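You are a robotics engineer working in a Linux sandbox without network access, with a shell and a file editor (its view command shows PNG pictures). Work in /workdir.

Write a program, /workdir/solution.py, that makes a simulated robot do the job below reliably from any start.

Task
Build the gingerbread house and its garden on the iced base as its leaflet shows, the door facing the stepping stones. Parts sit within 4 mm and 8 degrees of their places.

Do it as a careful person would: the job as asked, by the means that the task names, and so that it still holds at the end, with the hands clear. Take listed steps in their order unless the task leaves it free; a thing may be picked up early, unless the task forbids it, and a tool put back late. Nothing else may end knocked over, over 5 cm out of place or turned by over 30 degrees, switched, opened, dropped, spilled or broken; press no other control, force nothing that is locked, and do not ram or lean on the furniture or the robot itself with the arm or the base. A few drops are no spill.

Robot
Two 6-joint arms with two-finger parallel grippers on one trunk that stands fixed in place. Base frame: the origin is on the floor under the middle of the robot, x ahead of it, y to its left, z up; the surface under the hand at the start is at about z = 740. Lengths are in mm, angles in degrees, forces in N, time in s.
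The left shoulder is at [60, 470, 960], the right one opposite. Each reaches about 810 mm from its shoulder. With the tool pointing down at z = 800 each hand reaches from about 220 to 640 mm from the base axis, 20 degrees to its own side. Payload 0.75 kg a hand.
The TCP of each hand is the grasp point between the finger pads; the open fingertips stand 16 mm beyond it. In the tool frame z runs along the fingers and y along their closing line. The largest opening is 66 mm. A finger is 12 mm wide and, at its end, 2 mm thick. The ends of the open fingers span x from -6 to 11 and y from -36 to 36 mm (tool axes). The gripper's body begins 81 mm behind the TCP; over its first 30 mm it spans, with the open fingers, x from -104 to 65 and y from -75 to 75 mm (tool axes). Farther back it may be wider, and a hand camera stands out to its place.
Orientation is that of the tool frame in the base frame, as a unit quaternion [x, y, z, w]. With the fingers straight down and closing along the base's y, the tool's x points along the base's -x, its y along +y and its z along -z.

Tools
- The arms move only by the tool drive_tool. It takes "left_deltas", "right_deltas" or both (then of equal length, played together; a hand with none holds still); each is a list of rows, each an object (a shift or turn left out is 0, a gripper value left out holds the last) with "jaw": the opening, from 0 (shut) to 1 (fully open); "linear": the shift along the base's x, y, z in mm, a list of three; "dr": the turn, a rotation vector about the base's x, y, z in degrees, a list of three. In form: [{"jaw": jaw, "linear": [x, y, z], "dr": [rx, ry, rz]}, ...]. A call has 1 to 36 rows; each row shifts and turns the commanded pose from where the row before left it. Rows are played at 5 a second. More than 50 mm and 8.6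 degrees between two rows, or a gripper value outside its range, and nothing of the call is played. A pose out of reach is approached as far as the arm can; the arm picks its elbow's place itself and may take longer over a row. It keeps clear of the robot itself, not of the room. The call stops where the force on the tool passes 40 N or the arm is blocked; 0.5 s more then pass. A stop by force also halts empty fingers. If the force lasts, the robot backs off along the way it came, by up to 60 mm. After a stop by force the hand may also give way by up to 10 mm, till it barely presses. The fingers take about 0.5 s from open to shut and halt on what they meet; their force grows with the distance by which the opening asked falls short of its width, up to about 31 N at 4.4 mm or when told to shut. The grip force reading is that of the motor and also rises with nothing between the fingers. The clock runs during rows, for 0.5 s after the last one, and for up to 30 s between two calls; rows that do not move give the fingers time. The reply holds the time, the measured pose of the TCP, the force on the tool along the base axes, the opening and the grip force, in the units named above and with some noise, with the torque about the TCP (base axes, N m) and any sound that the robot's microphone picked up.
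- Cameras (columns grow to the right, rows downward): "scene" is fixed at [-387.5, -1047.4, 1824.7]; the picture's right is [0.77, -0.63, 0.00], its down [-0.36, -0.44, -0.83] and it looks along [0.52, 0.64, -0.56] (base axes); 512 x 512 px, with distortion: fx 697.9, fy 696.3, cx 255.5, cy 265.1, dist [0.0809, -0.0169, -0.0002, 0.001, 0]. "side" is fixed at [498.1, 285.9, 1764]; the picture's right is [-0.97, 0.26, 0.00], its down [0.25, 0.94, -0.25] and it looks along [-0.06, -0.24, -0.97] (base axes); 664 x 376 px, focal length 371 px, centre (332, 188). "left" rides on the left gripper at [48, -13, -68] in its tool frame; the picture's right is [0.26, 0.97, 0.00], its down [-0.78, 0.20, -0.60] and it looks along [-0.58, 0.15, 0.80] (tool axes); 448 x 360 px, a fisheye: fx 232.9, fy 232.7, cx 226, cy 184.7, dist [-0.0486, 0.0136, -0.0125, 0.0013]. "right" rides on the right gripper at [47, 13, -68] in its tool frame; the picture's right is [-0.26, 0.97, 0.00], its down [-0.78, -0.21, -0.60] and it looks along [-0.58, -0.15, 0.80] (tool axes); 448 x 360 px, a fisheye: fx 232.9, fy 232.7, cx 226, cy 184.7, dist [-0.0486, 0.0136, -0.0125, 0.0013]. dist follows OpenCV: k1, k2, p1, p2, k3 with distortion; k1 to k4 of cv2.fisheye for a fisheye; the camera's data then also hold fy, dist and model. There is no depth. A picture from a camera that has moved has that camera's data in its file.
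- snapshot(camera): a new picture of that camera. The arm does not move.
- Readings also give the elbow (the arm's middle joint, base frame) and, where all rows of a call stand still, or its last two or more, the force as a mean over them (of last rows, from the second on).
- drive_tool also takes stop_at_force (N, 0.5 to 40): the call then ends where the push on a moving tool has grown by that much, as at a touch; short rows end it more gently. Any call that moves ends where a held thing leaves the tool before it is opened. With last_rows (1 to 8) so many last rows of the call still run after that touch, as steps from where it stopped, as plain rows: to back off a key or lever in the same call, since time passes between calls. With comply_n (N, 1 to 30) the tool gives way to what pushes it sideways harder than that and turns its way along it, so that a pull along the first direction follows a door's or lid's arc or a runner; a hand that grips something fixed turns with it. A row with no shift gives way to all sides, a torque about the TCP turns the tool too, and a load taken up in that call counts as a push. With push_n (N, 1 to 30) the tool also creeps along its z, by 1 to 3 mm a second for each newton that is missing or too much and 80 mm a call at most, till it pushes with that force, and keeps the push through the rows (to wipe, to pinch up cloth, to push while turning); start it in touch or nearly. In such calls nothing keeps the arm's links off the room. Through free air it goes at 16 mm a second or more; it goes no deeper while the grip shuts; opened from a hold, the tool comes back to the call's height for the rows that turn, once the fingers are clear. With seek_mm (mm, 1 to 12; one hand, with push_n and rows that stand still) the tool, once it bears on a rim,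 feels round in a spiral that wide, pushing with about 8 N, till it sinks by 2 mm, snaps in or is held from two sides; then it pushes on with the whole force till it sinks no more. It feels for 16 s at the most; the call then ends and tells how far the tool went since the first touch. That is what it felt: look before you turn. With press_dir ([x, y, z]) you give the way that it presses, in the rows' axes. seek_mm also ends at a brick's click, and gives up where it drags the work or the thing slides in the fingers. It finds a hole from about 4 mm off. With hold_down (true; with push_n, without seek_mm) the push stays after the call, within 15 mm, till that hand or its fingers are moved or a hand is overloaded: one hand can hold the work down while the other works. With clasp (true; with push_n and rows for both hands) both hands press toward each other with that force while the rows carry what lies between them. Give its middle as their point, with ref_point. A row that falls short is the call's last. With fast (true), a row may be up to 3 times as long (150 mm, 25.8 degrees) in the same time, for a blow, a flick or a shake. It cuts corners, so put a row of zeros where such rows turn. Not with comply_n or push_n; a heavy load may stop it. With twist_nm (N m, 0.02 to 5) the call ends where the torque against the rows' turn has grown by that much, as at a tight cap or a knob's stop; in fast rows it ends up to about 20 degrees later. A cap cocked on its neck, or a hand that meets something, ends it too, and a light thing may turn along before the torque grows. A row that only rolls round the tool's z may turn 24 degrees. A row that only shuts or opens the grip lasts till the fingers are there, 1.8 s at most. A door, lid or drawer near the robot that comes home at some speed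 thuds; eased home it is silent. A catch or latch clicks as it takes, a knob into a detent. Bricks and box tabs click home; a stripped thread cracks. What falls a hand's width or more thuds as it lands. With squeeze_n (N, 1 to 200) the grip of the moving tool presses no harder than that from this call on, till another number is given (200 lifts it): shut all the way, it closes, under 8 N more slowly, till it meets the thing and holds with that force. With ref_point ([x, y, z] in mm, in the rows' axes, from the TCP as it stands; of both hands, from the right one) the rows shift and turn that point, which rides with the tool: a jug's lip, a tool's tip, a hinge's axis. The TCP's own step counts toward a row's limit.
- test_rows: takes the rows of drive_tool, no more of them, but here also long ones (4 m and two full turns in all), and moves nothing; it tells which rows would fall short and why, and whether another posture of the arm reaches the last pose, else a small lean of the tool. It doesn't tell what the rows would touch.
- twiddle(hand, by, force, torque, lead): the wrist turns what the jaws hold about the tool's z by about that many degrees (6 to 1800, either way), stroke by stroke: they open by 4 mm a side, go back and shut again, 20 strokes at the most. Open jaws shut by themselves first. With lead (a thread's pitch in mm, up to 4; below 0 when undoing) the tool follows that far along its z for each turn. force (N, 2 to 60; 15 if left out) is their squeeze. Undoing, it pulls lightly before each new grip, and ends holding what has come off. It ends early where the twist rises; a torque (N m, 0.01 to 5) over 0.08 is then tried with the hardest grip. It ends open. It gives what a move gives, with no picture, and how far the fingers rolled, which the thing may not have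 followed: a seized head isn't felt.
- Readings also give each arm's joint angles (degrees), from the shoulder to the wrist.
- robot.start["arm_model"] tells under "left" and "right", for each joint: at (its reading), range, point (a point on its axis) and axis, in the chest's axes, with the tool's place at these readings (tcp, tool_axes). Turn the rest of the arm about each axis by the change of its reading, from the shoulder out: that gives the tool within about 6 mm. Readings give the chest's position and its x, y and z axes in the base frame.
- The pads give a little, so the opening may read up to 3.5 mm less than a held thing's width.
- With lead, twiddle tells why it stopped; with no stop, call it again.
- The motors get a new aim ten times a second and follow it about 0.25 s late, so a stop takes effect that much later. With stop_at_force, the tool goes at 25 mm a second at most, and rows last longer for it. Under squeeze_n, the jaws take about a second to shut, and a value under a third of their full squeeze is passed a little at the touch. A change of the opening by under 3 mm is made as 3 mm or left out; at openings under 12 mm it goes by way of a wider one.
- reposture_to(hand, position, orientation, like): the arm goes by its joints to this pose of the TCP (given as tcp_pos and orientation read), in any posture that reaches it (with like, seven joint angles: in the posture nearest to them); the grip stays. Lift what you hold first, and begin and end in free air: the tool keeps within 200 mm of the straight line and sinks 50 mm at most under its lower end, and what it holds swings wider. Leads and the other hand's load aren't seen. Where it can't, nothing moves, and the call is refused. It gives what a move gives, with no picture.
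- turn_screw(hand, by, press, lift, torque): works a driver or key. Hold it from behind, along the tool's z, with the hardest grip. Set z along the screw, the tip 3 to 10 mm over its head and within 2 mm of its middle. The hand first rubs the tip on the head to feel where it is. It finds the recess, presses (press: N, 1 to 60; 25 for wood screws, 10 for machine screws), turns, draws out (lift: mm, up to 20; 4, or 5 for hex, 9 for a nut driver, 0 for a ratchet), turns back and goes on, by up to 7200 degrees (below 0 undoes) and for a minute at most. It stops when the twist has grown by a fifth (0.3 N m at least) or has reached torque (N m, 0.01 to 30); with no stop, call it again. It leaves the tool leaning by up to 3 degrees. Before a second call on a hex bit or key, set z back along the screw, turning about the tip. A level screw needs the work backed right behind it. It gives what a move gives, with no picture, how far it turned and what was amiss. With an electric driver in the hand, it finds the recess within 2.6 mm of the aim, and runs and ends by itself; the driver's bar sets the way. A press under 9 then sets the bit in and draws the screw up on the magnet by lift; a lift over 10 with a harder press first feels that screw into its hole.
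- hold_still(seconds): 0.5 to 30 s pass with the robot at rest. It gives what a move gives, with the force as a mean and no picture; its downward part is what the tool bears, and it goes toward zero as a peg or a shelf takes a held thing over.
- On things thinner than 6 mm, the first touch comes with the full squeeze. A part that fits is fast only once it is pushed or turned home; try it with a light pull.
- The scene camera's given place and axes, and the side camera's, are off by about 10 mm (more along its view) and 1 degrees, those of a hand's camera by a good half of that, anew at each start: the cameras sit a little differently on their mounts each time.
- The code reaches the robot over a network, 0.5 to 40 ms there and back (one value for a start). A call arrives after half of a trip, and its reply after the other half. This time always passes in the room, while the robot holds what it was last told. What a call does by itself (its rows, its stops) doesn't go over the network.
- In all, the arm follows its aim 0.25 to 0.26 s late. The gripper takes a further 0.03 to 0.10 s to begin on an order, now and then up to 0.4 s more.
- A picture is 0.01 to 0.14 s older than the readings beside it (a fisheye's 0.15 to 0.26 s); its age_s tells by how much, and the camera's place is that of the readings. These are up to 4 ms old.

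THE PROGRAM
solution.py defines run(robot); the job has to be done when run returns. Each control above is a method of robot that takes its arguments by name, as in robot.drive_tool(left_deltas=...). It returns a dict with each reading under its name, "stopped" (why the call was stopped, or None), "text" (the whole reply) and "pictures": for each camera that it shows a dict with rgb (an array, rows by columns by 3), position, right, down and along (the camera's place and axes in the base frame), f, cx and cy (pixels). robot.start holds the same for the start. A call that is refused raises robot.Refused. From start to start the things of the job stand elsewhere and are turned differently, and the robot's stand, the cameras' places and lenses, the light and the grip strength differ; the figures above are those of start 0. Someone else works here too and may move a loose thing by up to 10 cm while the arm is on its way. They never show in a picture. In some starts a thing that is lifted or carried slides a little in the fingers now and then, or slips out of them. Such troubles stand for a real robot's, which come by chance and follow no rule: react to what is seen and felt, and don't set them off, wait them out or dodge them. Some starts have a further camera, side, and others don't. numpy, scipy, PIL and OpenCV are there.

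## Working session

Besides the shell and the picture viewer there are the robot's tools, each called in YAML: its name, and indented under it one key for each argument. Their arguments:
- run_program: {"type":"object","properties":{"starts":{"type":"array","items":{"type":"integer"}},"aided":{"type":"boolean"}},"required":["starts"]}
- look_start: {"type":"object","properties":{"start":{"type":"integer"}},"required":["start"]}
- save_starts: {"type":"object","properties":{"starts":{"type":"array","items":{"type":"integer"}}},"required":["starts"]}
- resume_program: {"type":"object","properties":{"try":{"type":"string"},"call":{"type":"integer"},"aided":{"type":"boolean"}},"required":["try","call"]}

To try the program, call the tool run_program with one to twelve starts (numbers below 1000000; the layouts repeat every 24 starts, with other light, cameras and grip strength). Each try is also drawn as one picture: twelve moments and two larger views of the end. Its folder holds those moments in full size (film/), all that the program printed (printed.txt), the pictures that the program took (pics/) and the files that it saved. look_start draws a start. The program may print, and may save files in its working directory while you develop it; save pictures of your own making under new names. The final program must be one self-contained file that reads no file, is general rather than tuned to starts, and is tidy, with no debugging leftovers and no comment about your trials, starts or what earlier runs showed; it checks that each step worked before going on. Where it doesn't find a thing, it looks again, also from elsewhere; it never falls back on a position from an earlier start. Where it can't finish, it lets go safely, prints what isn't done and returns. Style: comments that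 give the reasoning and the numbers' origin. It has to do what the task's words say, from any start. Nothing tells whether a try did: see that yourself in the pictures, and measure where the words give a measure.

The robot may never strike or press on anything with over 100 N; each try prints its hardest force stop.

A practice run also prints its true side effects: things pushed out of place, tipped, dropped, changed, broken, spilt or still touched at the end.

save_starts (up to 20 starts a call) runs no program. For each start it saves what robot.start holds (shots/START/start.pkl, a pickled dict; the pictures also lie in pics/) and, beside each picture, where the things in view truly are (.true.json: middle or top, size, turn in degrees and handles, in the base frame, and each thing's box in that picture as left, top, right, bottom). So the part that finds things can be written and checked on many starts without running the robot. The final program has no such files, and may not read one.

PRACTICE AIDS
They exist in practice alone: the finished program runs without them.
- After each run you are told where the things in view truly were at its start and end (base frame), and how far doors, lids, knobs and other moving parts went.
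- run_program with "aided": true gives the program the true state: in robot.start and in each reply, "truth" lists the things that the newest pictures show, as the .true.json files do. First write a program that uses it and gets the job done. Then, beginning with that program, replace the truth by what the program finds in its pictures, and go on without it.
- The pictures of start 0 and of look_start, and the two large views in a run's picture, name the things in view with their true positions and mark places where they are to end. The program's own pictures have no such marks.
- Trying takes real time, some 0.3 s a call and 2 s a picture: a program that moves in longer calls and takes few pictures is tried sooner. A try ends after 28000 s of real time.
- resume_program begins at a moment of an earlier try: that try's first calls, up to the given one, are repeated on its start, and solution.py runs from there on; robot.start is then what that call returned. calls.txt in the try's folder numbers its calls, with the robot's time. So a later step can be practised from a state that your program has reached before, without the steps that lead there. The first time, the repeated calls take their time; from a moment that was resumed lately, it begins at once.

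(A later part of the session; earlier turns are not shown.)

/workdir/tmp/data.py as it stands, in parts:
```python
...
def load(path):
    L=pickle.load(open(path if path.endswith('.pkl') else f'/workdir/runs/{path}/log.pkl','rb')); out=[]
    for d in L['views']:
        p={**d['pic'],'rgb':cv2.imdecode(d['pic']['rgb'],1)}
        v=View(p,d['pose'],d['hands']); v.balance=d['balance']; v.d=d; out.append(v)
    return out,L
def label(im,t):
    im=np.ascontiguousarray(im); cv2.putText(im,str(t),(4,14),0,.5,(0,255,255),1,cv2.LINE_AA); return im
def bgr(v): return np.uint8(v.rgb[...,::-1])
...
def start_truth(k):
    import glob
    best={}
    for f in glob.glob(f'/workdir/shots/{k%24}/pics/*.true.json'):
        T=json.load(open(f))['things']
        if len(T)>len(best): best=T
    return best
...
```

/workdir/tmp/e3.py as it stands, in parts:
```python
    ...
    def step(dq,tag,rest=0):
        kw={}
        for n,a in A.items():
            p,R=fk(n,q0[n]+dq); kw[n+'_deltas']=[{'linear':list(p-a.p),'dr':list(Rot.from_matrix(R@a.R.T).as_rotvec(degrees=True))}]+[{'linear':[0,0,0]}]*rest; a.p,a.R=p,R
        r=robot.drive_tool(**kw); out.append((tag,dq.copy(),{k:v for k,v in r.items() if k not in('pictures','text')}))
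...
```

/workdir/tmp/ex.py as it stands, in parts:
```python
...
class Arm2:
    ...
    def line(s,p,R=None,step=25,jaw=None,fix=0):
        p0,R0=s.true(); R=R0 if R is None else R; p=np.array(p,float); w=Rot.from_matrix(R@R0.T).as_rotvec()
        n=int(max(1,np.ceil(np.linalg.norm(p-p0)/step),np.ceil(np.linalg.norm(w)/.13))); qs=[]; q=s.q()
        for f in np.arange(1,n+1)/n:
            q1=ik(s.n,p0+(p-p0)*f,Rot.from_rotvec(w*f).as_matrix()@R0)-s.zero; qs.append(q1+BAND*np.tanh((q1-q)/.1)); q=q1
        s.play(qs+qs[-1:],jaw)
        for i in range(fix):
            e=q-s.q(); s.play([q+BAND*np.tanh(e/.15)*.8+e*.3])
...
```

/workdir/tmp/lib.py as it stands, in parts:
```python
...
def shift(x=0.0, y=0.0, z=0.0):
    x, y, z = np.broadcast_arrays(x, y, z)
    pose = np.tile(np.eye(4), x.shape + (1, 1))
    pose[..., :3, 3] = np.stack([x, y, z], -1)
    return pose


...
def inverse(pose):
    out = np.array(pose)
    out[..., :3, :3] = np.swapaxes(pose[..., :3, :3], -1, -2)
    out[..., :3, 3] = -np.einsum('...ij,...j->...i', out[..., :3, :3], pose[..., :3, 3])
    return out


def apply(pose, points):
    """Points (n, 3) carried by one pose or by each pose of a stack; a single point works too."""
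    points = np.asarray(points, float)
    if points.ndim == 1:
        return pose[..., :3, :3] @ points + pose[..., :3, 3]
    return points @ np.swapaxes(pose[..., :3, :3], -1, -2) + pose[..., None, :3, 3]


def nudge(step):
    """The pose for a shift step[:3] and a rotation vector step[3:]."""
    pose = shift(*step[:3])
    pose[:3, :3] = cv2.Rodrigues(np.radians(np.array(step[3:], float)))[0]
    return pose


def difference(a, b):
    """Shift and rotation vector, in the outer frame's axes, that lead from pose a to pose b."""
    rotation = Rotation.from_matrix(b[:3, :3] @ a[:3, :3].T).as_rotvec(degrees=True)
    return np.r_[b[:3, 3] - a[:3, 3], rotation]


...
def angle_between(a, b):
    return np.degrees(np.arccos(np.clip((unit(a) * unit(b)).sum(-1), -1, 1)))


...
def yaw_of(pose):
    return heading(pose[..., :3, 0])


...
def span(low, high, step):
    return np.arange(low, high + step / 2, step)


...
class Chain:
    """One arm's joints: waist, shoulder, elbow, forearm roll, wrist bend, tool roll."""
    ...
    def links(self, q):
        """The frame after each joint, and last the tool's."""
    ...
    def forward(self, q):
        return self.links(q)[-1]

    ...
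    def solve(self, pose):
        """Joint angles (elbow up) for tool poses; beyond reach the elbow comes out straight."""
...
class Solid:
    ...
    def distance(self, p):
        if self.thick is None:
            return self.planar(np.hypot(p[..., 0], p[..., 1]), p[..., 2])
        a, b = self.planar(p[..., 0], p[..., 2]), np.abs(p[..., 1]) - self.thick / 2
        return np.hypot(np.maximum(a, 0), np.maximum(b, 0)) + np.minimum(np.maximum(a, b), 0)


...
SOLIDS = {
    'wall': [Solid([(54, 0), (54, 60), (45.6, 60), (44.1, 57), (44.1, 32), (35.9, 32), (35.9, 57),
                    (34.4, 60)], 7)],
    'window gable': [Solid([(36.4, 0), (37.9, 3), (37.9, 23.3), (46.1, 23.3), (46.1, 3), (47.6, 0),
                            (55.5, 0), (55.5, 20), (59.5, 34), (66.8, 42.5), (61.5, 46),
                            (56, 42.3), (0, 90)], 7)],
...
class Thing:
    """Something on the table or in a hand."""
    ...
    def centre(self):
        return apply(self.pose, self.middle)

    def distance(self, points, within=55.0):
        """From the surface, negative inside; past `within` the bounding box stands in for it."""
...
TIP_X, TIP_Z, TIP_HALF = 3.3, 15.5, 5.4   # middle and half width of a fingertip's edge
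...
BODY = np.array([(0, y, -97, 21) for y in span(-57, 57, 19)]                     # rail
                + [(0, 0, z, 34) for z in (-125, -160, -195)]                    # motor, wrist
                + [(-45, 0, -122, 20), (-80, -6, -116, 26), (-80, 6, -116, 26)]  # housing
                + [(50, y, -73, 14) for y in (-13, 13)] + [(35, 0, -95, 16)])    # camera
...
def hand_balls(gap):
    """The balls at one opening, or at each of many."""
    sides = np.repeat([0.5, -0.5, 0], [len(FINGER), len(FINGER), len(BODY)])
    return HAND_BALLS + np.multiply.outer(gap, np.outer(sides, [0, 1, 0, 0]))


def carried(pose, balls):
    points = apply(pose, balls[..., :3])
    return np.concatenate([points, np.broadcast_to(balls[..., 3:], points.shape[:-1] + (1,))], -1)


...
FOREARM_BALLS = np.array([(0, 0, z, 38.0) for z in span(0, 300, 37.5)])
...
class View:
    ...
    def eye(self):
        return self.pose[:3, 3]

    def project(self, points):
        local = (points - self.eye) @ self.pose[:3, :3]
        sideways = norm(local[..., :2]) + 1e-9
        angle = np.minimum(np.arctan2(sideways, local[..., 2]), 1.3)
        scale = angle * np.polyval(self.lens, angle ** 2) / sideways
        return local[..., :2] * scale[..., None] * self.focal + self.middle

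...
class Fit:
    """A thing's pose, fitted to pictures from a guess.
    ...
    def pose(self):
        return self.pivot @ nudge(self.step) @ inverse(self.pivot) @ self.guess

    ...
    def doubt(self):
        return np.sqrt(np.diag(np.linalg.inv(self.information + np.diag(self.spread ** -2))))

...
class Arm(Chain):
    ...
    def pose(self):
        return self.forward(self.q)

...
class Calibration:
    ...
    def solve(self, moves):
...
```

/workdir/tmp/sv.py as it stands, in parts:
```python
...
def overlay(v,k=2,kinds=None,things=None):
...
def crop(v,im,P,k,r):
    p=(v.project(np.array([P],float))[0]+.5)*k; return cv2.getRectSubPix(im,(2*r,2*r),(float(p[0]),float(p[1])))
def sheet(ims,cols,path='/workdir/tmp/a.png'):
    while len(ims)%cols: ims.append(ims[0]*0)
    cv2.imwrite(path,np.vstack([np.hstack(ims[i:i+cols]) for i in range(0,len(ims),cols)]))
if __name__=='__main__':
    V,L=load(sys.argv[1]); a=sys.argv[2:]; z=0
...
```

View /workdir/tmp/a.png

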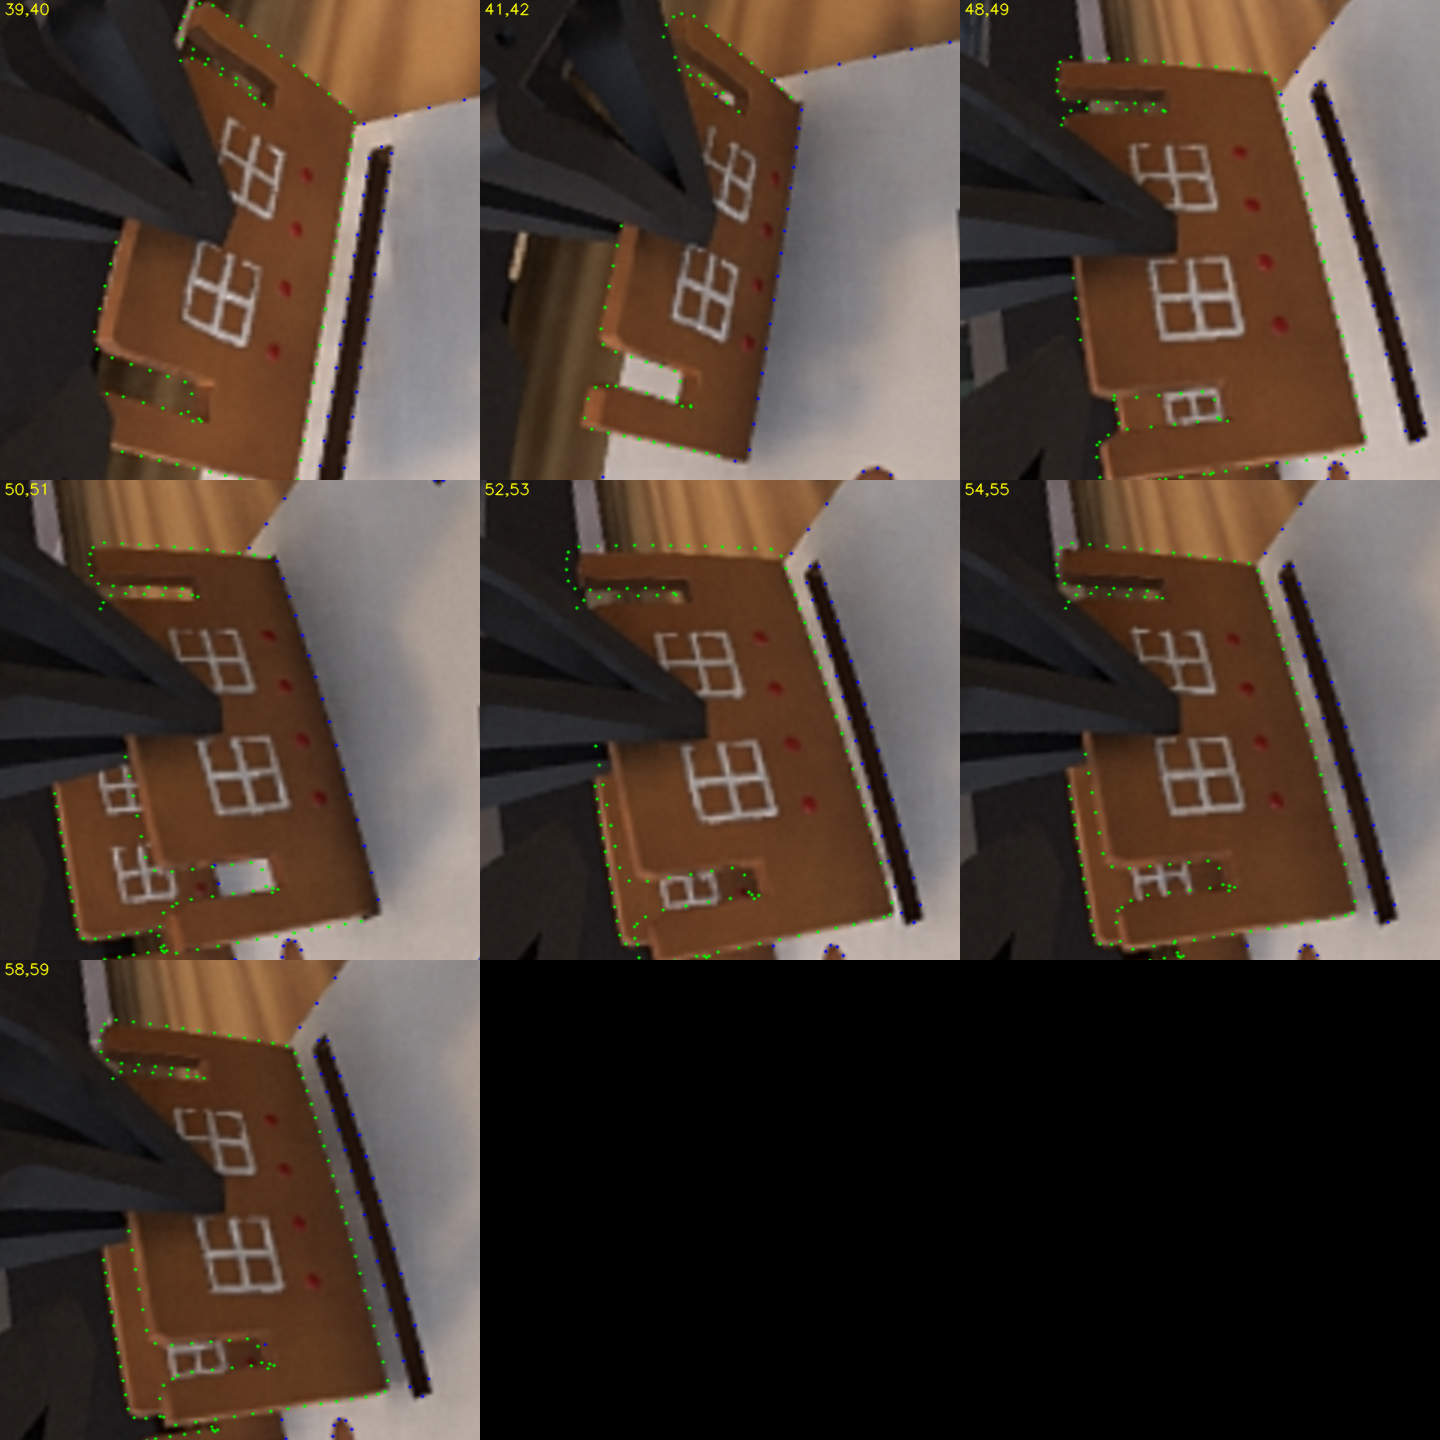

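```bash
cd /workdir/tmp; cat > g2.py <<'EOF'
from sv import *
V,L=load(sys.argv[1]); ims=[]
for pair in sys.argv[2:]:
    vs=[V[int(i)] for i in pair.split(',')]; d=vs[-1].d; T=[Thing(a,p) for a,p,_,_ in d['things']]; held=[t for t,x in zip(T,d['things']) if x[3]][0]; base=T[0]; O=[t for t in T if t is not held]
    tool=vs[0].d['pose']@inverse(vs[0].d['mount'])
    for v in vs:
        f=Fit('base',base.pose,[v],[.7,.7,.7,.15,.15,.15],T[1:]); v.pose=base.pose@inverse(f.pose)@v.pose
        g=Fit('base',base.pose,[v],[3,3,3,1,1,1],T[1:]); print('  view',v.d['arm'],f.step.round(2),'then',g.step.round(2),g.doubt.round(2))
    # nominal hold: centred
    H=inverse(tool)@held.pose; n=H[:3,1]*np.sign(H[1,1]); R=nudge(np.r_[0,0,0,np.degrees(np.cross(n,Y))]); H=shift(TIP_X,0,8)@R@shift(-TIP_X,0,-8)@H; H[1,3]=0; start=tool@H
    for use in ([1],[0],[0,1]):
        f=Fit(held.kind,start,[vs[i] for i in use],[2,2,2,2,3,1],O,tool@shift(TIP_X,0,8))
        print(pair,use,'m%.2f n%d'%(f.match,f.count),f.step.round(1),'doubt',f.doubt.round(1),'in base',(inverse(base.pose)@f.pose)[:3,3].round(1))
        if use==[1]:
            held.pose=f.pose
            for v in vs: ims.append(label(crop(v,overlay(v,3,things=T),held.centre if v is vs[1] else held.centre+tool[:3,0]*20,3,300),pair))
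sheet(ims,2)
EOF
python3 g2.py 022_start20 48,49 52,53 
```

```text
  view left [ 0.21 -0.19 -0.29  0.02  0.    0.05] then [-0.01 -0.01 -0.03  0.02  0.01  0.01] [0.08 0.08 0.16 0.18 0.14 0.05]
  view right [ 0.4  -0.15 -0.39  0.12 -0.   -0.18] then [ 0.02  0.01  0.02  0.05  0.02 -0.03] [0.14 0.05 0.1  0.08 0.07 0.05]
48,49 [1] m0.75 n91 [-0.6  2.  -1.1 -0.3 -0.   0. ] doubt [0.2 0.4 0.1 0.4 0.1 0.3] in base [ 5.4 28.5 34.5]
48,49 [0] m0.69 n61 [-1.7 -0.4  2.2  0.4 -3.8  0.7] doubt [0.3 0.1 0.4 0.2 0.7 0.1] in base [ 8.4 32.  31.1]
48,49 [0, 1] m0.54 n157 [ 0.4 -0.9 -1.8 -0.4  0.7 -0.3] doubt [0.1 0.1 0.1 0.1 0.2 0.1] in base [ 8.1 27.  35.4]
  view left [-0.13  0.31 -0.31  0.03 -0.    0.12] then [-0.01  0.01 -0.03  0.04  0.01  0.02] [0.07 0.07 0.14 0.17 0.13 0.05]
  view right [ 0.11 -0.11 -0.35  0.13  0.   -0.09] then [ 0.02  0.01  0.03  0.05  0.02 -0.03] [0.13 0.05 0.09 0.08 0.07 0.05]
52,53 [1] m0.73 n93 [-1.1  1.4  1.4 -0.8 -1.4 -0.2] doubt [0.2 0.4 0.2 0.4 0.2 0.3] in base [ 2.2 30.7 24.2]
52,53 [0] m0.68 n66 [-0.4 -1.8  1.3  2.2 -1.5  0.3] doubt [0.1 0.1 0.4 0.1 0.5 0.1] in base [ 7.8 30.  24.4]
52,53 [0, 1] m0.61 n158 [-0.6 -0.5  0.9 -2.5 -1.5 -0.6] doubt [0.1 0.1 0.1 0.2 0.2 0.1] in base [ 2.8 30.3 24.7]
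```

View /workdir/tmp/a.png

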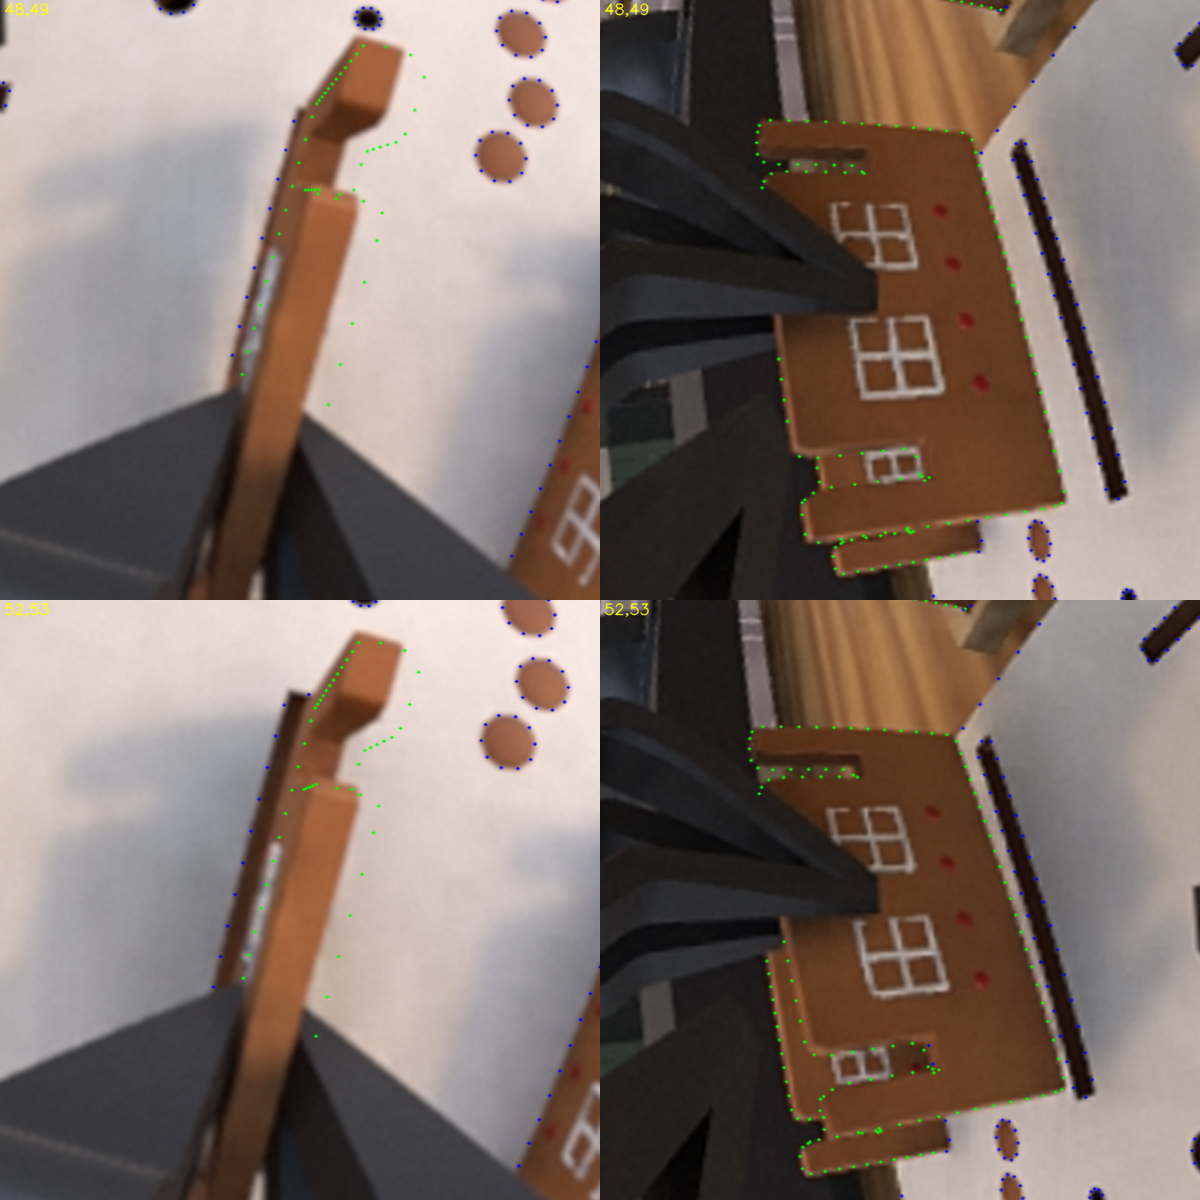

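```bash
cd /workdir/tmp; python3 -c "
from data import *
import collections
D=collections.defaultdict(collections.Counter)
for k in range(24):
    for t in start_truth(k): D[t['name']][tuple(t['size'])]+=1
for n in D: print(n,dict(D[n]))
print(start_truth(20)[1])
V,L=load('022_start20')
for i in (46,48,49,51,53):
    print(i,[(t['name'],t['centre'],t['yaw'],t['size']) for t in V[i].d['truth'] if t['name'] in('side wall','iced base')])
print(V[48].d['things'][0][1][:3,3],yaw_of(V[48].d['things'][0][1]))
for i in (48,49): print(V[i].d['zero'],difference(np.eye(4),V[i].d['mount']))
"

```

```text
iced base {(268.0, 200.0, 18.0): 24}
side wall {(108.0, 7.0, 60.0): 48}
footed tree half {(52.0, 6.0, 67.0): 48}
pointed tree half {(52.0, 6.0, 74.0): 48}
door gable {(135.0, 7.0, 90.0): 24}
window gable {(135.0, 7.0, 90.0): 24}
chocolate fence {(50.0, 6.0, 38.0): 72}
lollipop {(23.0, 23.0, 63.0): 48}
roof panel {(73.0, 120.0, 31.0): 48}
{'name': 'side wall', 'centre': [509.0, 231.0, 775.0], 'size': [108.0, 7.0, 60.0], 'yaw': -87.0, 'tilt': 0, 'foot_top_z': [745.0, 805.0], 'box': [198, 253, 232, 297]}
46 [('iced base', [364.0, -3.0, 749.0], -2.0, [268.0, 200.0, 18.0]), ('side wall', [289.0, 27.0, 779.0], -92.0, [108.0, 7.0, 60.0]), ('side wall', [550.0, 233.0, 775.0], -87.0, [108.0, 7.0, 60.0])]
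48 [('iced base', [364.0, -3.0, 749.0], -2.0, [268.0, 200.0, 18.0]), ('side wall', [289.0, 27.0, 779.0], -92.0, [108.0, 7.0, 60.0]), ('side wall', [373.0, 25.0, 805.0], -92.0, [108.0, 7.0, 60.0])]
49 [('iced base', [364.0, -3.0, 749.0], -2.0, [268.0, 200.0, 18.0]), ('side wall', [289.0, 27.0, 779.0], -92.0, [108.0, 7.0, 60.0]), ('side wall', [373.0, 25.0, 805.0], -92.0, [108.0, 7.0, 60.0])]
51 [('iced base', [364.0, -3.0, 749.0], -2.0, [268.0, 200.0, 18.0]), ('side wall', [289.0, 27.0, 779.0], -92.0, [108.0, 7.0, 60.0]), ('side wall', [371.0, 25.0, 781.0], -92.0, [108.0, 7.0, 60.0])]
53 [('iced base', [364.0, -3.0, 749.0], -2.0, [268.0, 200.0, 18.0]), ('side wall', [289.0, 27.0, 779.0], -92.0, [108.0, 7.0, 60.0]), ('side wall', [370.0, 26.0, 795.0], -92.0, [108.0, 7.0, 60.0])]
[363.06  -3.28 740.72] -1.8067405412383535
[ 0.03 -0.31  0.23  0.19  0.04 -2.28] [ 52.7   -9.81 -75.26 -31.42 -23.82  72.51]
[ 0.02 -0.06 -0.04 -0.11  0.52 -0.11] [ 46.54   5.34 -70.47 -26.1  -33.74 100.87]
```

```bash
cd /workdir/runs; tail -4 022_start13/calls.txt | cut -c1-300; cut -c1-170 022_start17/note.txt | grep -v 'confirm\|^  File\|sight_base\|aim\|^    ' | head -90; cd ../tmp; python3 -c "
from sv import *
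ims=[]
for k,i in ((13,33),(13,34),(14,30),(14,31),(14,33),(14,34)):
    V,L=load(f'022_start{k}'); v=V[i]; ims.append(label(crop(v,overlay(v,2),apply(v.pose@inverse(v.d['mount']),[0,0,25]),2,220),f'{k} {i}'))
sheet(ims,3)"
```

```text
129 212.1 s drive_tool
130 214.5 s drive_tool
131 215.2 s drive_tool
132 215.2 s snapshot
[ 151  154  29] surveyed ['base [541.  39. 749.]', 'leaflet [848.  33. 875.]', 'rack [514. 313. 747.]', 'block [ 420. -247.  749.]', 'pointed tree [471. 357. 784.]', 'wal
[ 157  160  30] inspect lollipop [348. -11. 748.]m0.88 n72 step [ 0.2  0.3 -0.6  1.3 -0.5  0.3]
[ 162  168  31] pregrasp m0.77 n90 step [ 0.2  0.2  0.2 -0.4  0.5  0.1]
[ 172  182  31] closed 19.9 [ 1.3  0.5 -0.2 -0.   0.2 -0.1]
[ 175  185  31] pick lollipop [347. -11. 765.] right tilt 19 gap 19.9 slack 28
[ 180  189  32] gauge m0.75 n51 step [-2.7 -0.7  1.9 -8.   1.8 11.2] doubt [0.3 0.2 0.5 2.9 2.7 1.9]
[ 189  200  32] put_down [ 280. -150.  752.]
[ 214  224  33] drag base [357.  58. 749.] [-180.   20.   -0.]
[ 244  261  39] find_holder base [363.  54. 749.] -92
[ 244  261  39] ===== wall
[ 248  265  40] inspect wall [514. 312. 775.]m0.77 n66 step [ 0.6 -0.   0.2 -0.1 -0.  -0.2]
[ 256  275  41] pregrasp m0.66 n67 step [-0.5  0.4  0.2  0.1 -0.1 -0.2]
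[ 267  291  41] closed 5.3 [-0.5  0.2 -1.  -0.1 -0.1  0.2]
[ 270  294  41] pick wall [511. 315. 794.] left tilt 1 gap 5.0 slack 34
[ 293  314  44] gauge m0.52 n149 step [ 0.9 -0.1 -2.1  0.5 -1.4 -0.2] doubt [0.1 0.1 0.2 0.1 0.3 0.1]
[ 293  314  44] lower wall left tilt 0 slack 35
[ 325  339  46] gauge m0.66 n153 step [-0.3  0.7  1.  -1.8  4.7 -0.2] doubt [0.1 0.1 0.2 0.2 0.2 0.1]
[ 325  339  46] lower wall left tilt 3 slack 34
[ 334  346  48] gauge m0.79 n107 step [ 0.2  0.3  0.5 -0.4 -0.6  0.2] doubt [0.1 0.1 0.2 0.3 0.2 0.1]
[ 342  353  50] SEATED m0.77 n153 step [ 0.3 -0.2 -0.3 -1.2 -0.2  0.2]
[ 342  353  50] ===== wall
[ 346  357  51] inspect wall [556. 314. 775.]m0.66 n73 step [ 0.6  0.3  0.2 -0.6 -0.1 -0.1]
[ 352  365  52] pregrasp m0.64 n70 step [ 0.1  0.6  0.2  1.1  0.1 -0.1]
[ 366  384  52] closed 5.3 [ 1.8 -0.1  0.5  0.1  0.2  0.3]
[ 369  386  52] pick wall [554. 313. 790.] left tilt 10 gap 5.0 slack 29
[ 398  411  55] gauge m0.61 n142 step [-2.  -1.6 -1.2 -0.2 -0.   0.6] doubt [0.1 0.1 0.1 0.1 0.2 0.1]
[ 398  411  55] lower wall left tilt 10 slack 29
[ 427  435  57] gauge m0.63 n144 step [ 0.5 -0.3  0.3  0.6 -4.5 -0.6] doubt [0.1 0.1 0.2 0.2 0.2 0.1]
[ 427  435  57] lower wall left tilt 10 slack 28
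[ 437  443  59] gauge m0.75 n113 step [-0.1  0.4  0.3  0.2 -0.1 -0.1] doubt [0.1 0.1 0.1 0.3 0.2 0.1]
[ 446  451  61] SEATED m0.80 n147 step [ 0.5 -1.5 -0.6 -1.1  0.1  0.3]
[ 446  451  61] ===== window gable
[ 450  455  62] inspect window gable [597. 315. 791.]m0.71 n88 step [ 1.5  0.4  0.2  0.3 -0.1 -0.2]
[ 457  465  63] pregrasp m0.78 n64 step [-0.3  0.9  0.2  0.9  0.1 -0.1]
[ 469  481  63] closed 5.0 [-0.4  0.2 -0.2 -0.1 -0.  -0. ]
[ 473  484  63] pick window gable [593. 316. 804.] left tilt 9 gap 5.0 slack 22
[ 498  504  66] gauge m0.75 n158 step [-0.6 -1.2 -0.4 -1.   1.   0.1] doubt [0.2 0.1 0.1 0.1 0.1 0.2]
[ 498  504  66] lower window gable left tilt 10 slack 35
[ 521  521  68] gauge m0.60 n123 step [-1.6 -0.1  1.5  1.3  0.3  1.3] doubt [0.2 0.1 0.2 0.2 0.3 0.2]
[ 529  528  70] SEATED m0.63 n178 step [ 1.1  0.2  0.6 -0.1  0.2  0.6]
[ 529  528  70] ===== door gable
[ 535  534  71] inspect door gable [637. 317. 791.]m0.65 n80 step [ 0.6 -0.1  0.6 -0.7  0.1  0. ]
[ 540  540  72] pregrasp m0.72 n64 step [-1.9  0.8  0.   0.2  0.1 -0.6]
[ 556  560  72] closed 5.6 [ 0.5 -0.5 -1.4  0.1 -0.   0.1]
[ 560  563  72] pick door gable [637. 319. 809.] left tilt 19 gap 5.3 slack 12
[ 586  582  75] gauge m0.58 n160 step [ 2.3 -1.6  1.  -1.4  0.2 -0.7] doubt [0.2 0.1 0.1 0.1 0.2 0.1]
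[ 586  582  75] lower door gable left tilt 20 slack 43
[ 618  601  77] gauge m0.53 n126 step [-1.4  0.6  0.7  0.7 -0.   0.4] doubt [0.3 0.1 0.2 0.2 0.2 0.1]
[ 628  609  79] SEATED m0.55 n172 step [-0.2  1.9  0.5  1.1  0.1  0.4]
[ 628  609  79] ===== roof
[ 633  614  80] inspect roof [ 549. -212.  755.]m0.92 n209 step [-0.4 -0.3 -0.9 -0.6 -0.1 -0.1]
[ 637  620  81] pregrasp m0.89 n180 step [ 2.   2.2  2.   0.5 -0.7  0.1]
[ 654  640  81] closed 16.0 [-1.1  0.  -0.8 -0.2 -0.3  0.4]
[ 657  642  81] pick roof [ 549. -210.  773.] right tilt 20 gap 16.0 slack 27
[ 681  662  84] gauge m0.40 n168 step [-0.7 -3.1  3.5 -1.2  0.2 -3.1] doubt [0.1 0.1 0.2 0.2 0.3 0.1]
[ 681  662  84] lower roof right tilt 25 slack 28
[ 689  668  86] gauge m0.43 n168 step [ 0.2 -1.   0.4 -0.9 -2.5 -1.2] doubt [0.1 0.1 0.1 0.2 0.2 0.1]
[ 696  675  88] SEATED m0.86 n216 step [-1.  -2.  -2.7  0.1 -0.  -0.6]
[ 696  675  88] ===== roof
[ 700  679  89] inspect roof [ 659. -206.  755.]m0.92 n204 step [-0.6 -0.2 -1.8 -0.6 -1.  -0.2]
[ 706  686  90] pregrasp m0.86 n193 step [ 2.2  1.4  2.5 -0.4 -1.3  0.1]
[ 722  705  90] closed 16.2 [-1.8  1.4  0.  -0.1 -0.4 -0.1]
[ 725  708  90] pick roof [ 658. -204.  767.] right tilt 33 gap 16.0 slack 15
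[ 730  712  91] gauge m0.53 n146 step [-2.1 -3.6  4.9 -0.7 -1.  -0.9] doubt [0.1 0.1 0.2 0.2 0.2 0.1]
[ 741  723  91] put_down [550. -30. 740.]
[ 745  728  92] inspect roof [542. -36. 753.]m0.94 n208 step [-7.9 -5.6 -2.2  0.4  0.3 -2.8]
[ 762  745  93] pregrasp m0.87 n195 step [ 3.5 -2.8  3.5  0.  -0.3  0.2]
[ 798  770  93] pick TROUBLE the roof was missed
[ 798  770  93] Traceback (most recent call last):
<run_path>.Trouble: the roof was missed

[ 800  771  94] end; waited 744 cpu 47 calls 484
```

View /workdir/tmp/a.png

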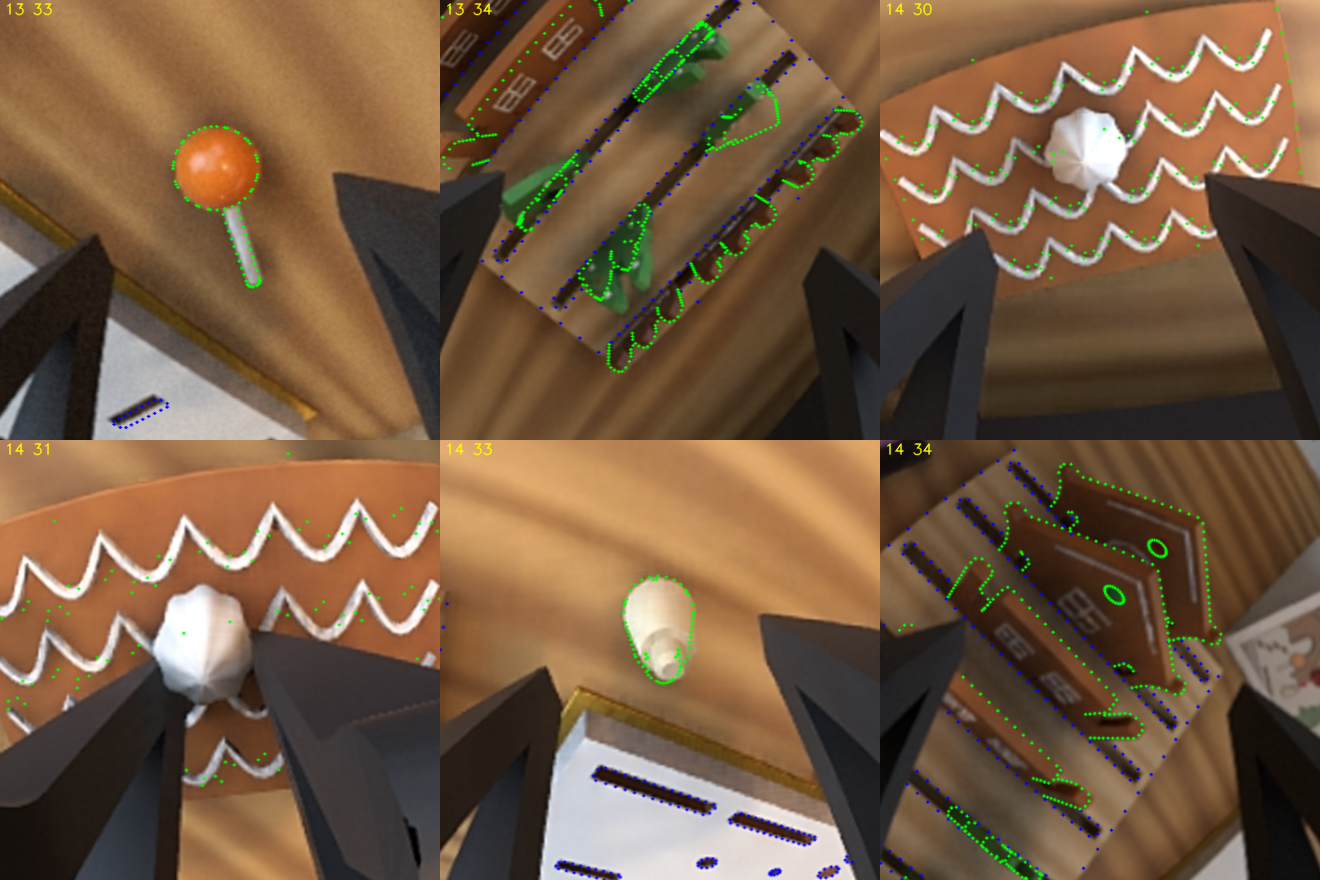

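```bash
cd /workdir/tmp; python3 -c "
from data import *
V,L=load('022_start17'); last={}
for i,v in enumerate(V[36:],36):
    out=[]
    for n,t in enumerate(v.d['truth']):
        if t['name'] in('side wall','iced base','door gable','window gable','roof panel') and t['centre'][1]<200:
            key=(t['name'],tuple(t['centre']),t['yaw'],t['tilt'])
            if key not in last: out.append('%s %s %d t%d'%(t['name'][:4],t['centre'],t['yaw'],t['tilt'])); last[key]=1
    if out: print(i,v.d['arm'][0],*out,sep=' | ')
"; python3 sv.py 022_start17 78 83 87 91
```

```text
36 | r | iced [359.0, 56.0, 749.0] -92 t0 | roof [549.0, -207.0, 755.0] 18 t0 | roof [658.0, -200.0, 755.0] 0 t0
41 | l | side [388.0, 133.0, 829.0] 179 t0
42 | l | side [388.0, 133.0, 802.0] 179 t0
44 | l | side [383.0, 135.0, 796.0] 178 t6
46 | l | side [389.0, 132.0, 779.0] 178 t1
48 | l | side [389.0, 132.0, 779.0] 178 t0
52 | l | side [386.0, 49.0, 862.0] -1 t1
53 | l | side [385.0, 50.0, 802.0] -1 t0
55 | l | side [390.0, 132.0, 779.0] 178 t0 | side [383.0, 51.0, 796.0] -1 t5
57 | l | side [387.0, 47.0, 779.0] -2 t0
58 | r | side [387.0, 47.0, 779.0] -2 t1
63 | l | wind [426.0, 89.0, 879.0] -92 t1
64 | l | wind [427.0, 89.0, 869.0] -91 t1
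66 | l | side [387.0, 48.0, 779.0] -2 t0 | wind [427.0, 88.0, 804.0] -91 t1
68 | l | wind [428.0, 87.0, 803.0] -91 t0
72 | l | door [347.0, 88.0, 896.0] -92 t1
73 | l | door [347.0, 91.0, 866.0] -92 t1
75 | l | door [349.0, 92.0, 803.0] -92 t1 | wind [428.0, 88.0, 803.0] -91 t0
77 | l | door [349.0, 91.0, 803.0] -92 t2
81 | r | roof [381.0, 56.0, 864.0] -86 t40
82 | r | roof [381.0, 55.0, 853.0] -86 t40
84 | r | roof [384.0, 55.0, 838.0] -90 t40
86 | r | door [348.0, 91.0, 803.0] -92 t1 | wind [429.0, 87.0, 803.0] -91 t1 | roof [385.0, 52.0, 833.0] -92 t40
90 | r | roof [546.0, -29.0, 775.0] 1 t1
91 | r | roof [540.0, -32.0, 755.0] -2 t0
92 | l | side [389.0, 134.0, 779.0] 178 t3 | side [386.0, 51.0, 778.0] -1 t5 | door [348.0, 93.0, 803.0] -92 t0 | wind [426.0, 91.0, 802.0] -92 t0 | roof [387.0, 48.0, 838.0] -90 t41
93 | l | side [385.0, 138.0, 787.0] 180 t12 | side [377.0, 55.0, 794.0] 1 t18 | door [337.0, 98.0, 807.0] -96 t13 | wind [415.0, 101.0, 821.0] -97 t15 | roof [412.0, 22.0, 843.0] 14 t72 | roof [549.0, -112.0, 755.0] 3 t0
```

View /workdir/tmp/a.png

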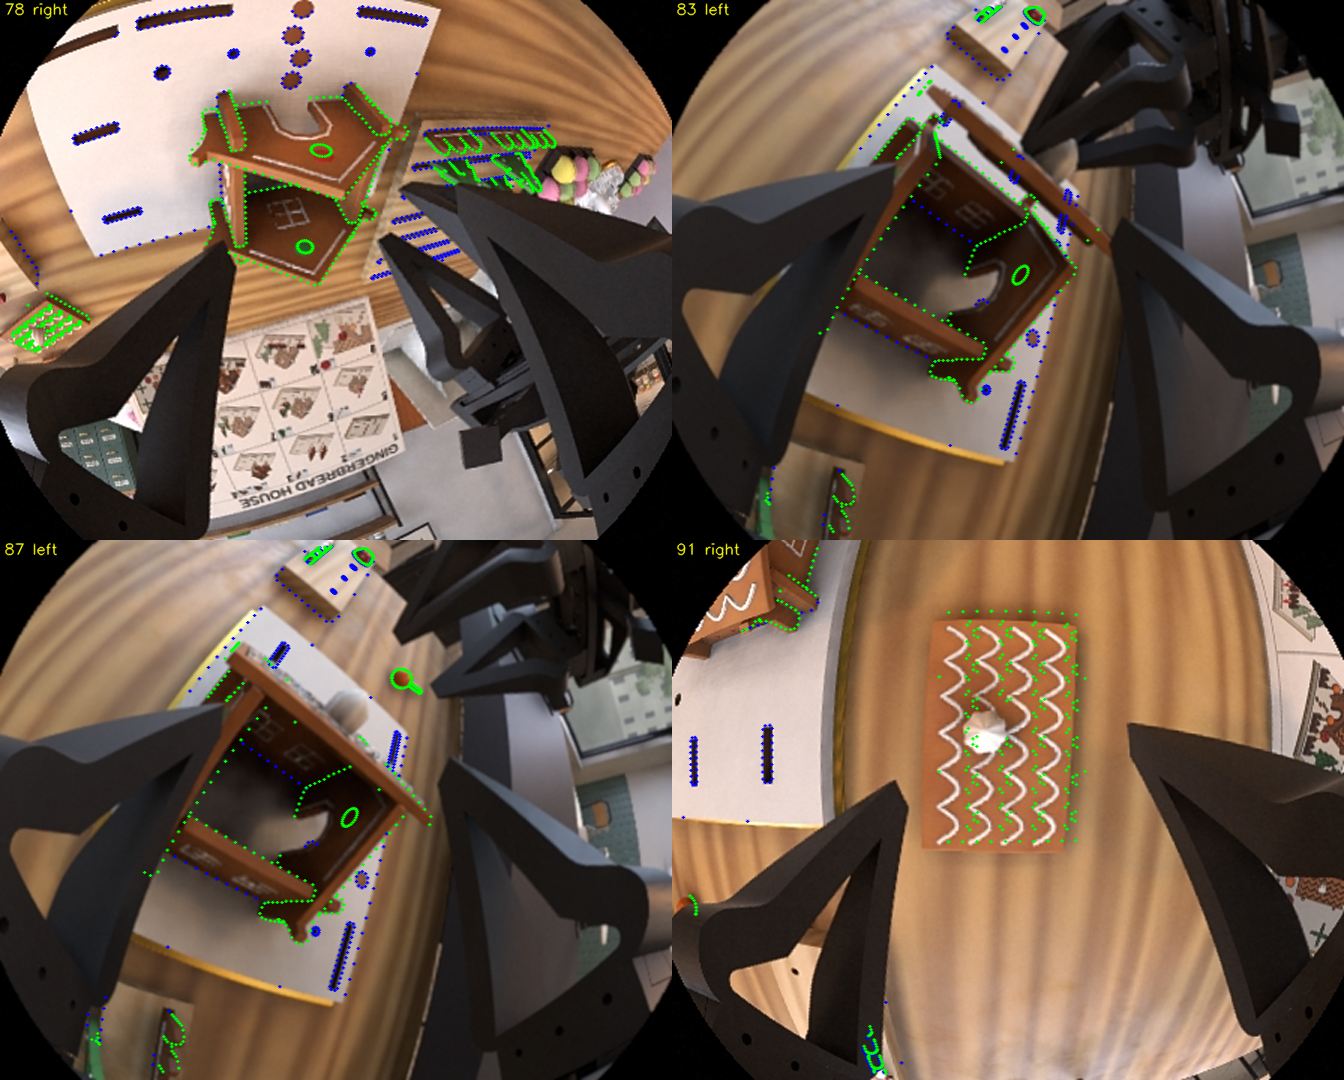

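```bash
cd /workdir/tmp; ls ../runs/022_start17/film; python3 -c "
from data import *
V,L=load('022_start17'); v=V[92]; d=v.d; T=[Thing(a,p) for a,p,_,_ in d['things']]
ch=Chain('left'); q=d['reading']+d['zero']; F=ch.links(q); print(q,F[-1][:3,3],F[2][:3,3],F[4][:3,3], angle_between(F[-1][:3,2],-Z))
for back in (0,42):
  F=ch.links(ch.solve(ch.forward(q)@shift(z=back)))
  for nm,B in (('fing',carried(F[-1],hand_balls(44)[:-len(BODY)])),('body',carried(F[-1],BODY)),('fore',carried(F[2],FOREARM_BALLS))):
    g=np.min([t.distance(B[:,:3])-B[:,3] for t in T if t.kind in('roof','wall','door gable','window gable') and t.centre[2]>770],axis=0); print(back,nm,g.round() if nm!='fing' else g.min())
"
```

```text
00_0s.png
01_27s.png
02_66s.png
03_94s.png
04_136s.png
05_176s.png
06_240s.png
07_309s.png
08_384s.png
09_475s.png
10_625s.png
11_771s.png
[45.92 51.55 67.47  3.25 19.06 -4.16] [521.91 -12.32 805.84] [ 249.2   274.61 1099.9 ] [431.7   86.15 954.37] 41.957963956466855
0 fing 32.0239865446676
0 body [38. 39. 37. 35. 36. 34. 49. 24. 35. 47. 59. 88. 88. -8.  8.  4.]
0 fore [258. 226. 196. 168. 143. 123.  98.  72.  47.]
42 fing 37.39250009957939
42 body [41. 37. 36. 39. 40. 54. 67. 22. 23. 32. 62. 90. 92. 11. 30. 15.]
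42 fore [208. 176. 147. 122. 102.  85.  58.  34.  30.]
```

View /workdir/runs/022_start17/film.png

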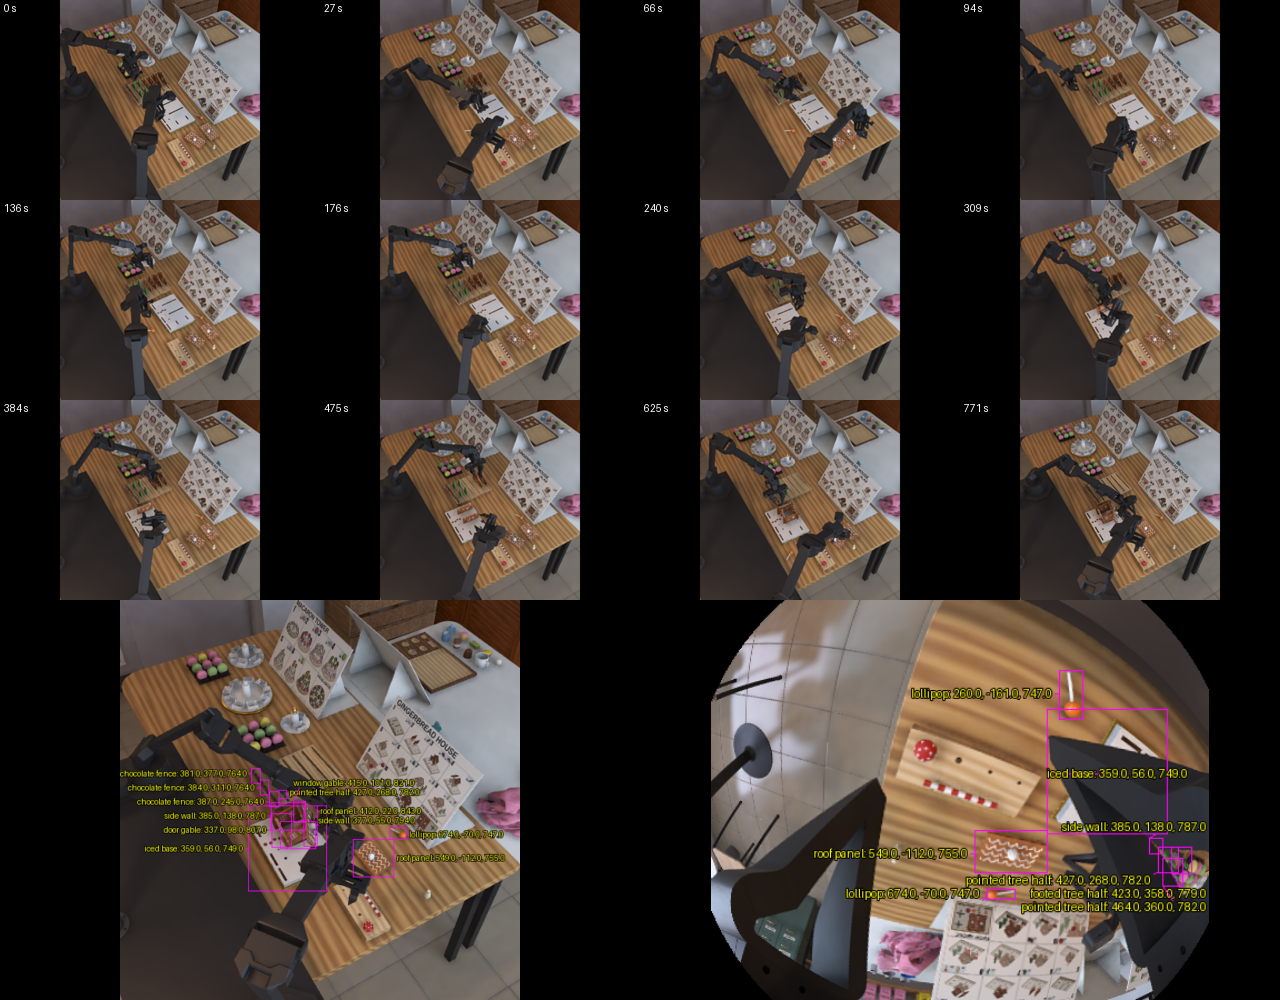

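```bash
cd /workdir/runs; python3 - <<'EOF'
L=[l.split() for l in open('022_start17/calls.txt') if l[0].isdigit()]
p=0; out=[]
for l in L:
    t=float(l[1]); 
    if 261<t<355: out.append('%s%.1f'%({'drive_tool':'','snapshot':'S'}.get(l[3],l[3]),t-p))
    p=t
print(*out)
EOF
cd ../tmp; cat > rect.py <<'EOF'
from sv import *
def rectify(v,pose,xr,zr,y,k=8):
    xs,zs=span(*xr,1/k),span(*zr,1/k)[::-1]
    side=np.sign(apply(inverse(pose),v.eye)[1])
    P=np.stack(np.broadcast_arrays(xs[None],y*side,zs[:,None]),-1); px=v.project(apply(pose,P.reshape(-1,3))).reshape(*P.shape[:2],2)
    im=cv2.remap(bgr(v),*np.float32(px).transpose(2,0,1),cv2.INTER_CUBIC); return im,side
def ticks(im,xr,zr,k=8):
    for x in range(int(np.ceil(xr[0]/10))*10,int(xr[1]),10):
        for z in range(int(np.ceil(zr[0]/10))*10,int(zr[1]),10): cv2.drawMarker(im,(int((x-xr[0])*k),int((zr[1]-z)*k)),(255,255,0),cv2.MARKER_CROSS,5 if x or z else 15)
    return im
if __name__=='__main__':
    ims=[]
    for run,i,kind in (('022_start20',40,'wall'),('022_start17',54,'wall'),('022_start17',65,'window gable'),('022_start17',74,'door gable')):
        V,L=load(run); v=V[i]; T=[Thing(a,p) for a,p,_,_ in v.d['things']]; held=[t for t,x in zip(T,v.d['things']) if x[3]][0]
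        f=Fit(kind,held.pose,[v],[2,2,2,2,3,1],[t for t in T if t is not held]); im,side=rectify(v,f.pose,(-70,70),(-4,94),4.0,5); print(f.match,side)
        for a,b in zip(SOLIDS[kind][0].outline,np.roll(SOLIDS[kind][0].outline,1,0)): cv2.line(im,*(tuple(np.int32(np.array([p[0]+70,94-p[1]])*5*16)) for p in (a,b)),(0,255,0),1,cv2.LINE_AA,4)
        ims.append(ticks(im,(-70,70),(-4,94),5))
    sheet(ims,2)
EOF
python3 rect.py
```

```text
3.5 0.8 S0.0 7.8 1.7 0.7 S0.0 1.6 1.1 1.2 1.1 1.1 2.3 1.2 1.1 1.1 1.2 1.9 1.3 2.4 5.1 0.8 S0.0 1.6 8.1 3.3 0.8 S0.0 0.7 S0.0 2.5 2.4 1.5 1.9 1.6 1.9 1.5 2.0 1.9 1.9 1.6 2.3 0.7 S0.0 0.8 S0.0 2.1 1.9 2.1 0.8 S0.0 0.7 S0.1 1.2 1.3 3.0 0.7 S0.0 0.8 S0.0
0.802581058338631 -1.0
0.872195628616545 -1.0
0.8585418358589839 -1.0
0.6452017742044786 -1.0
```

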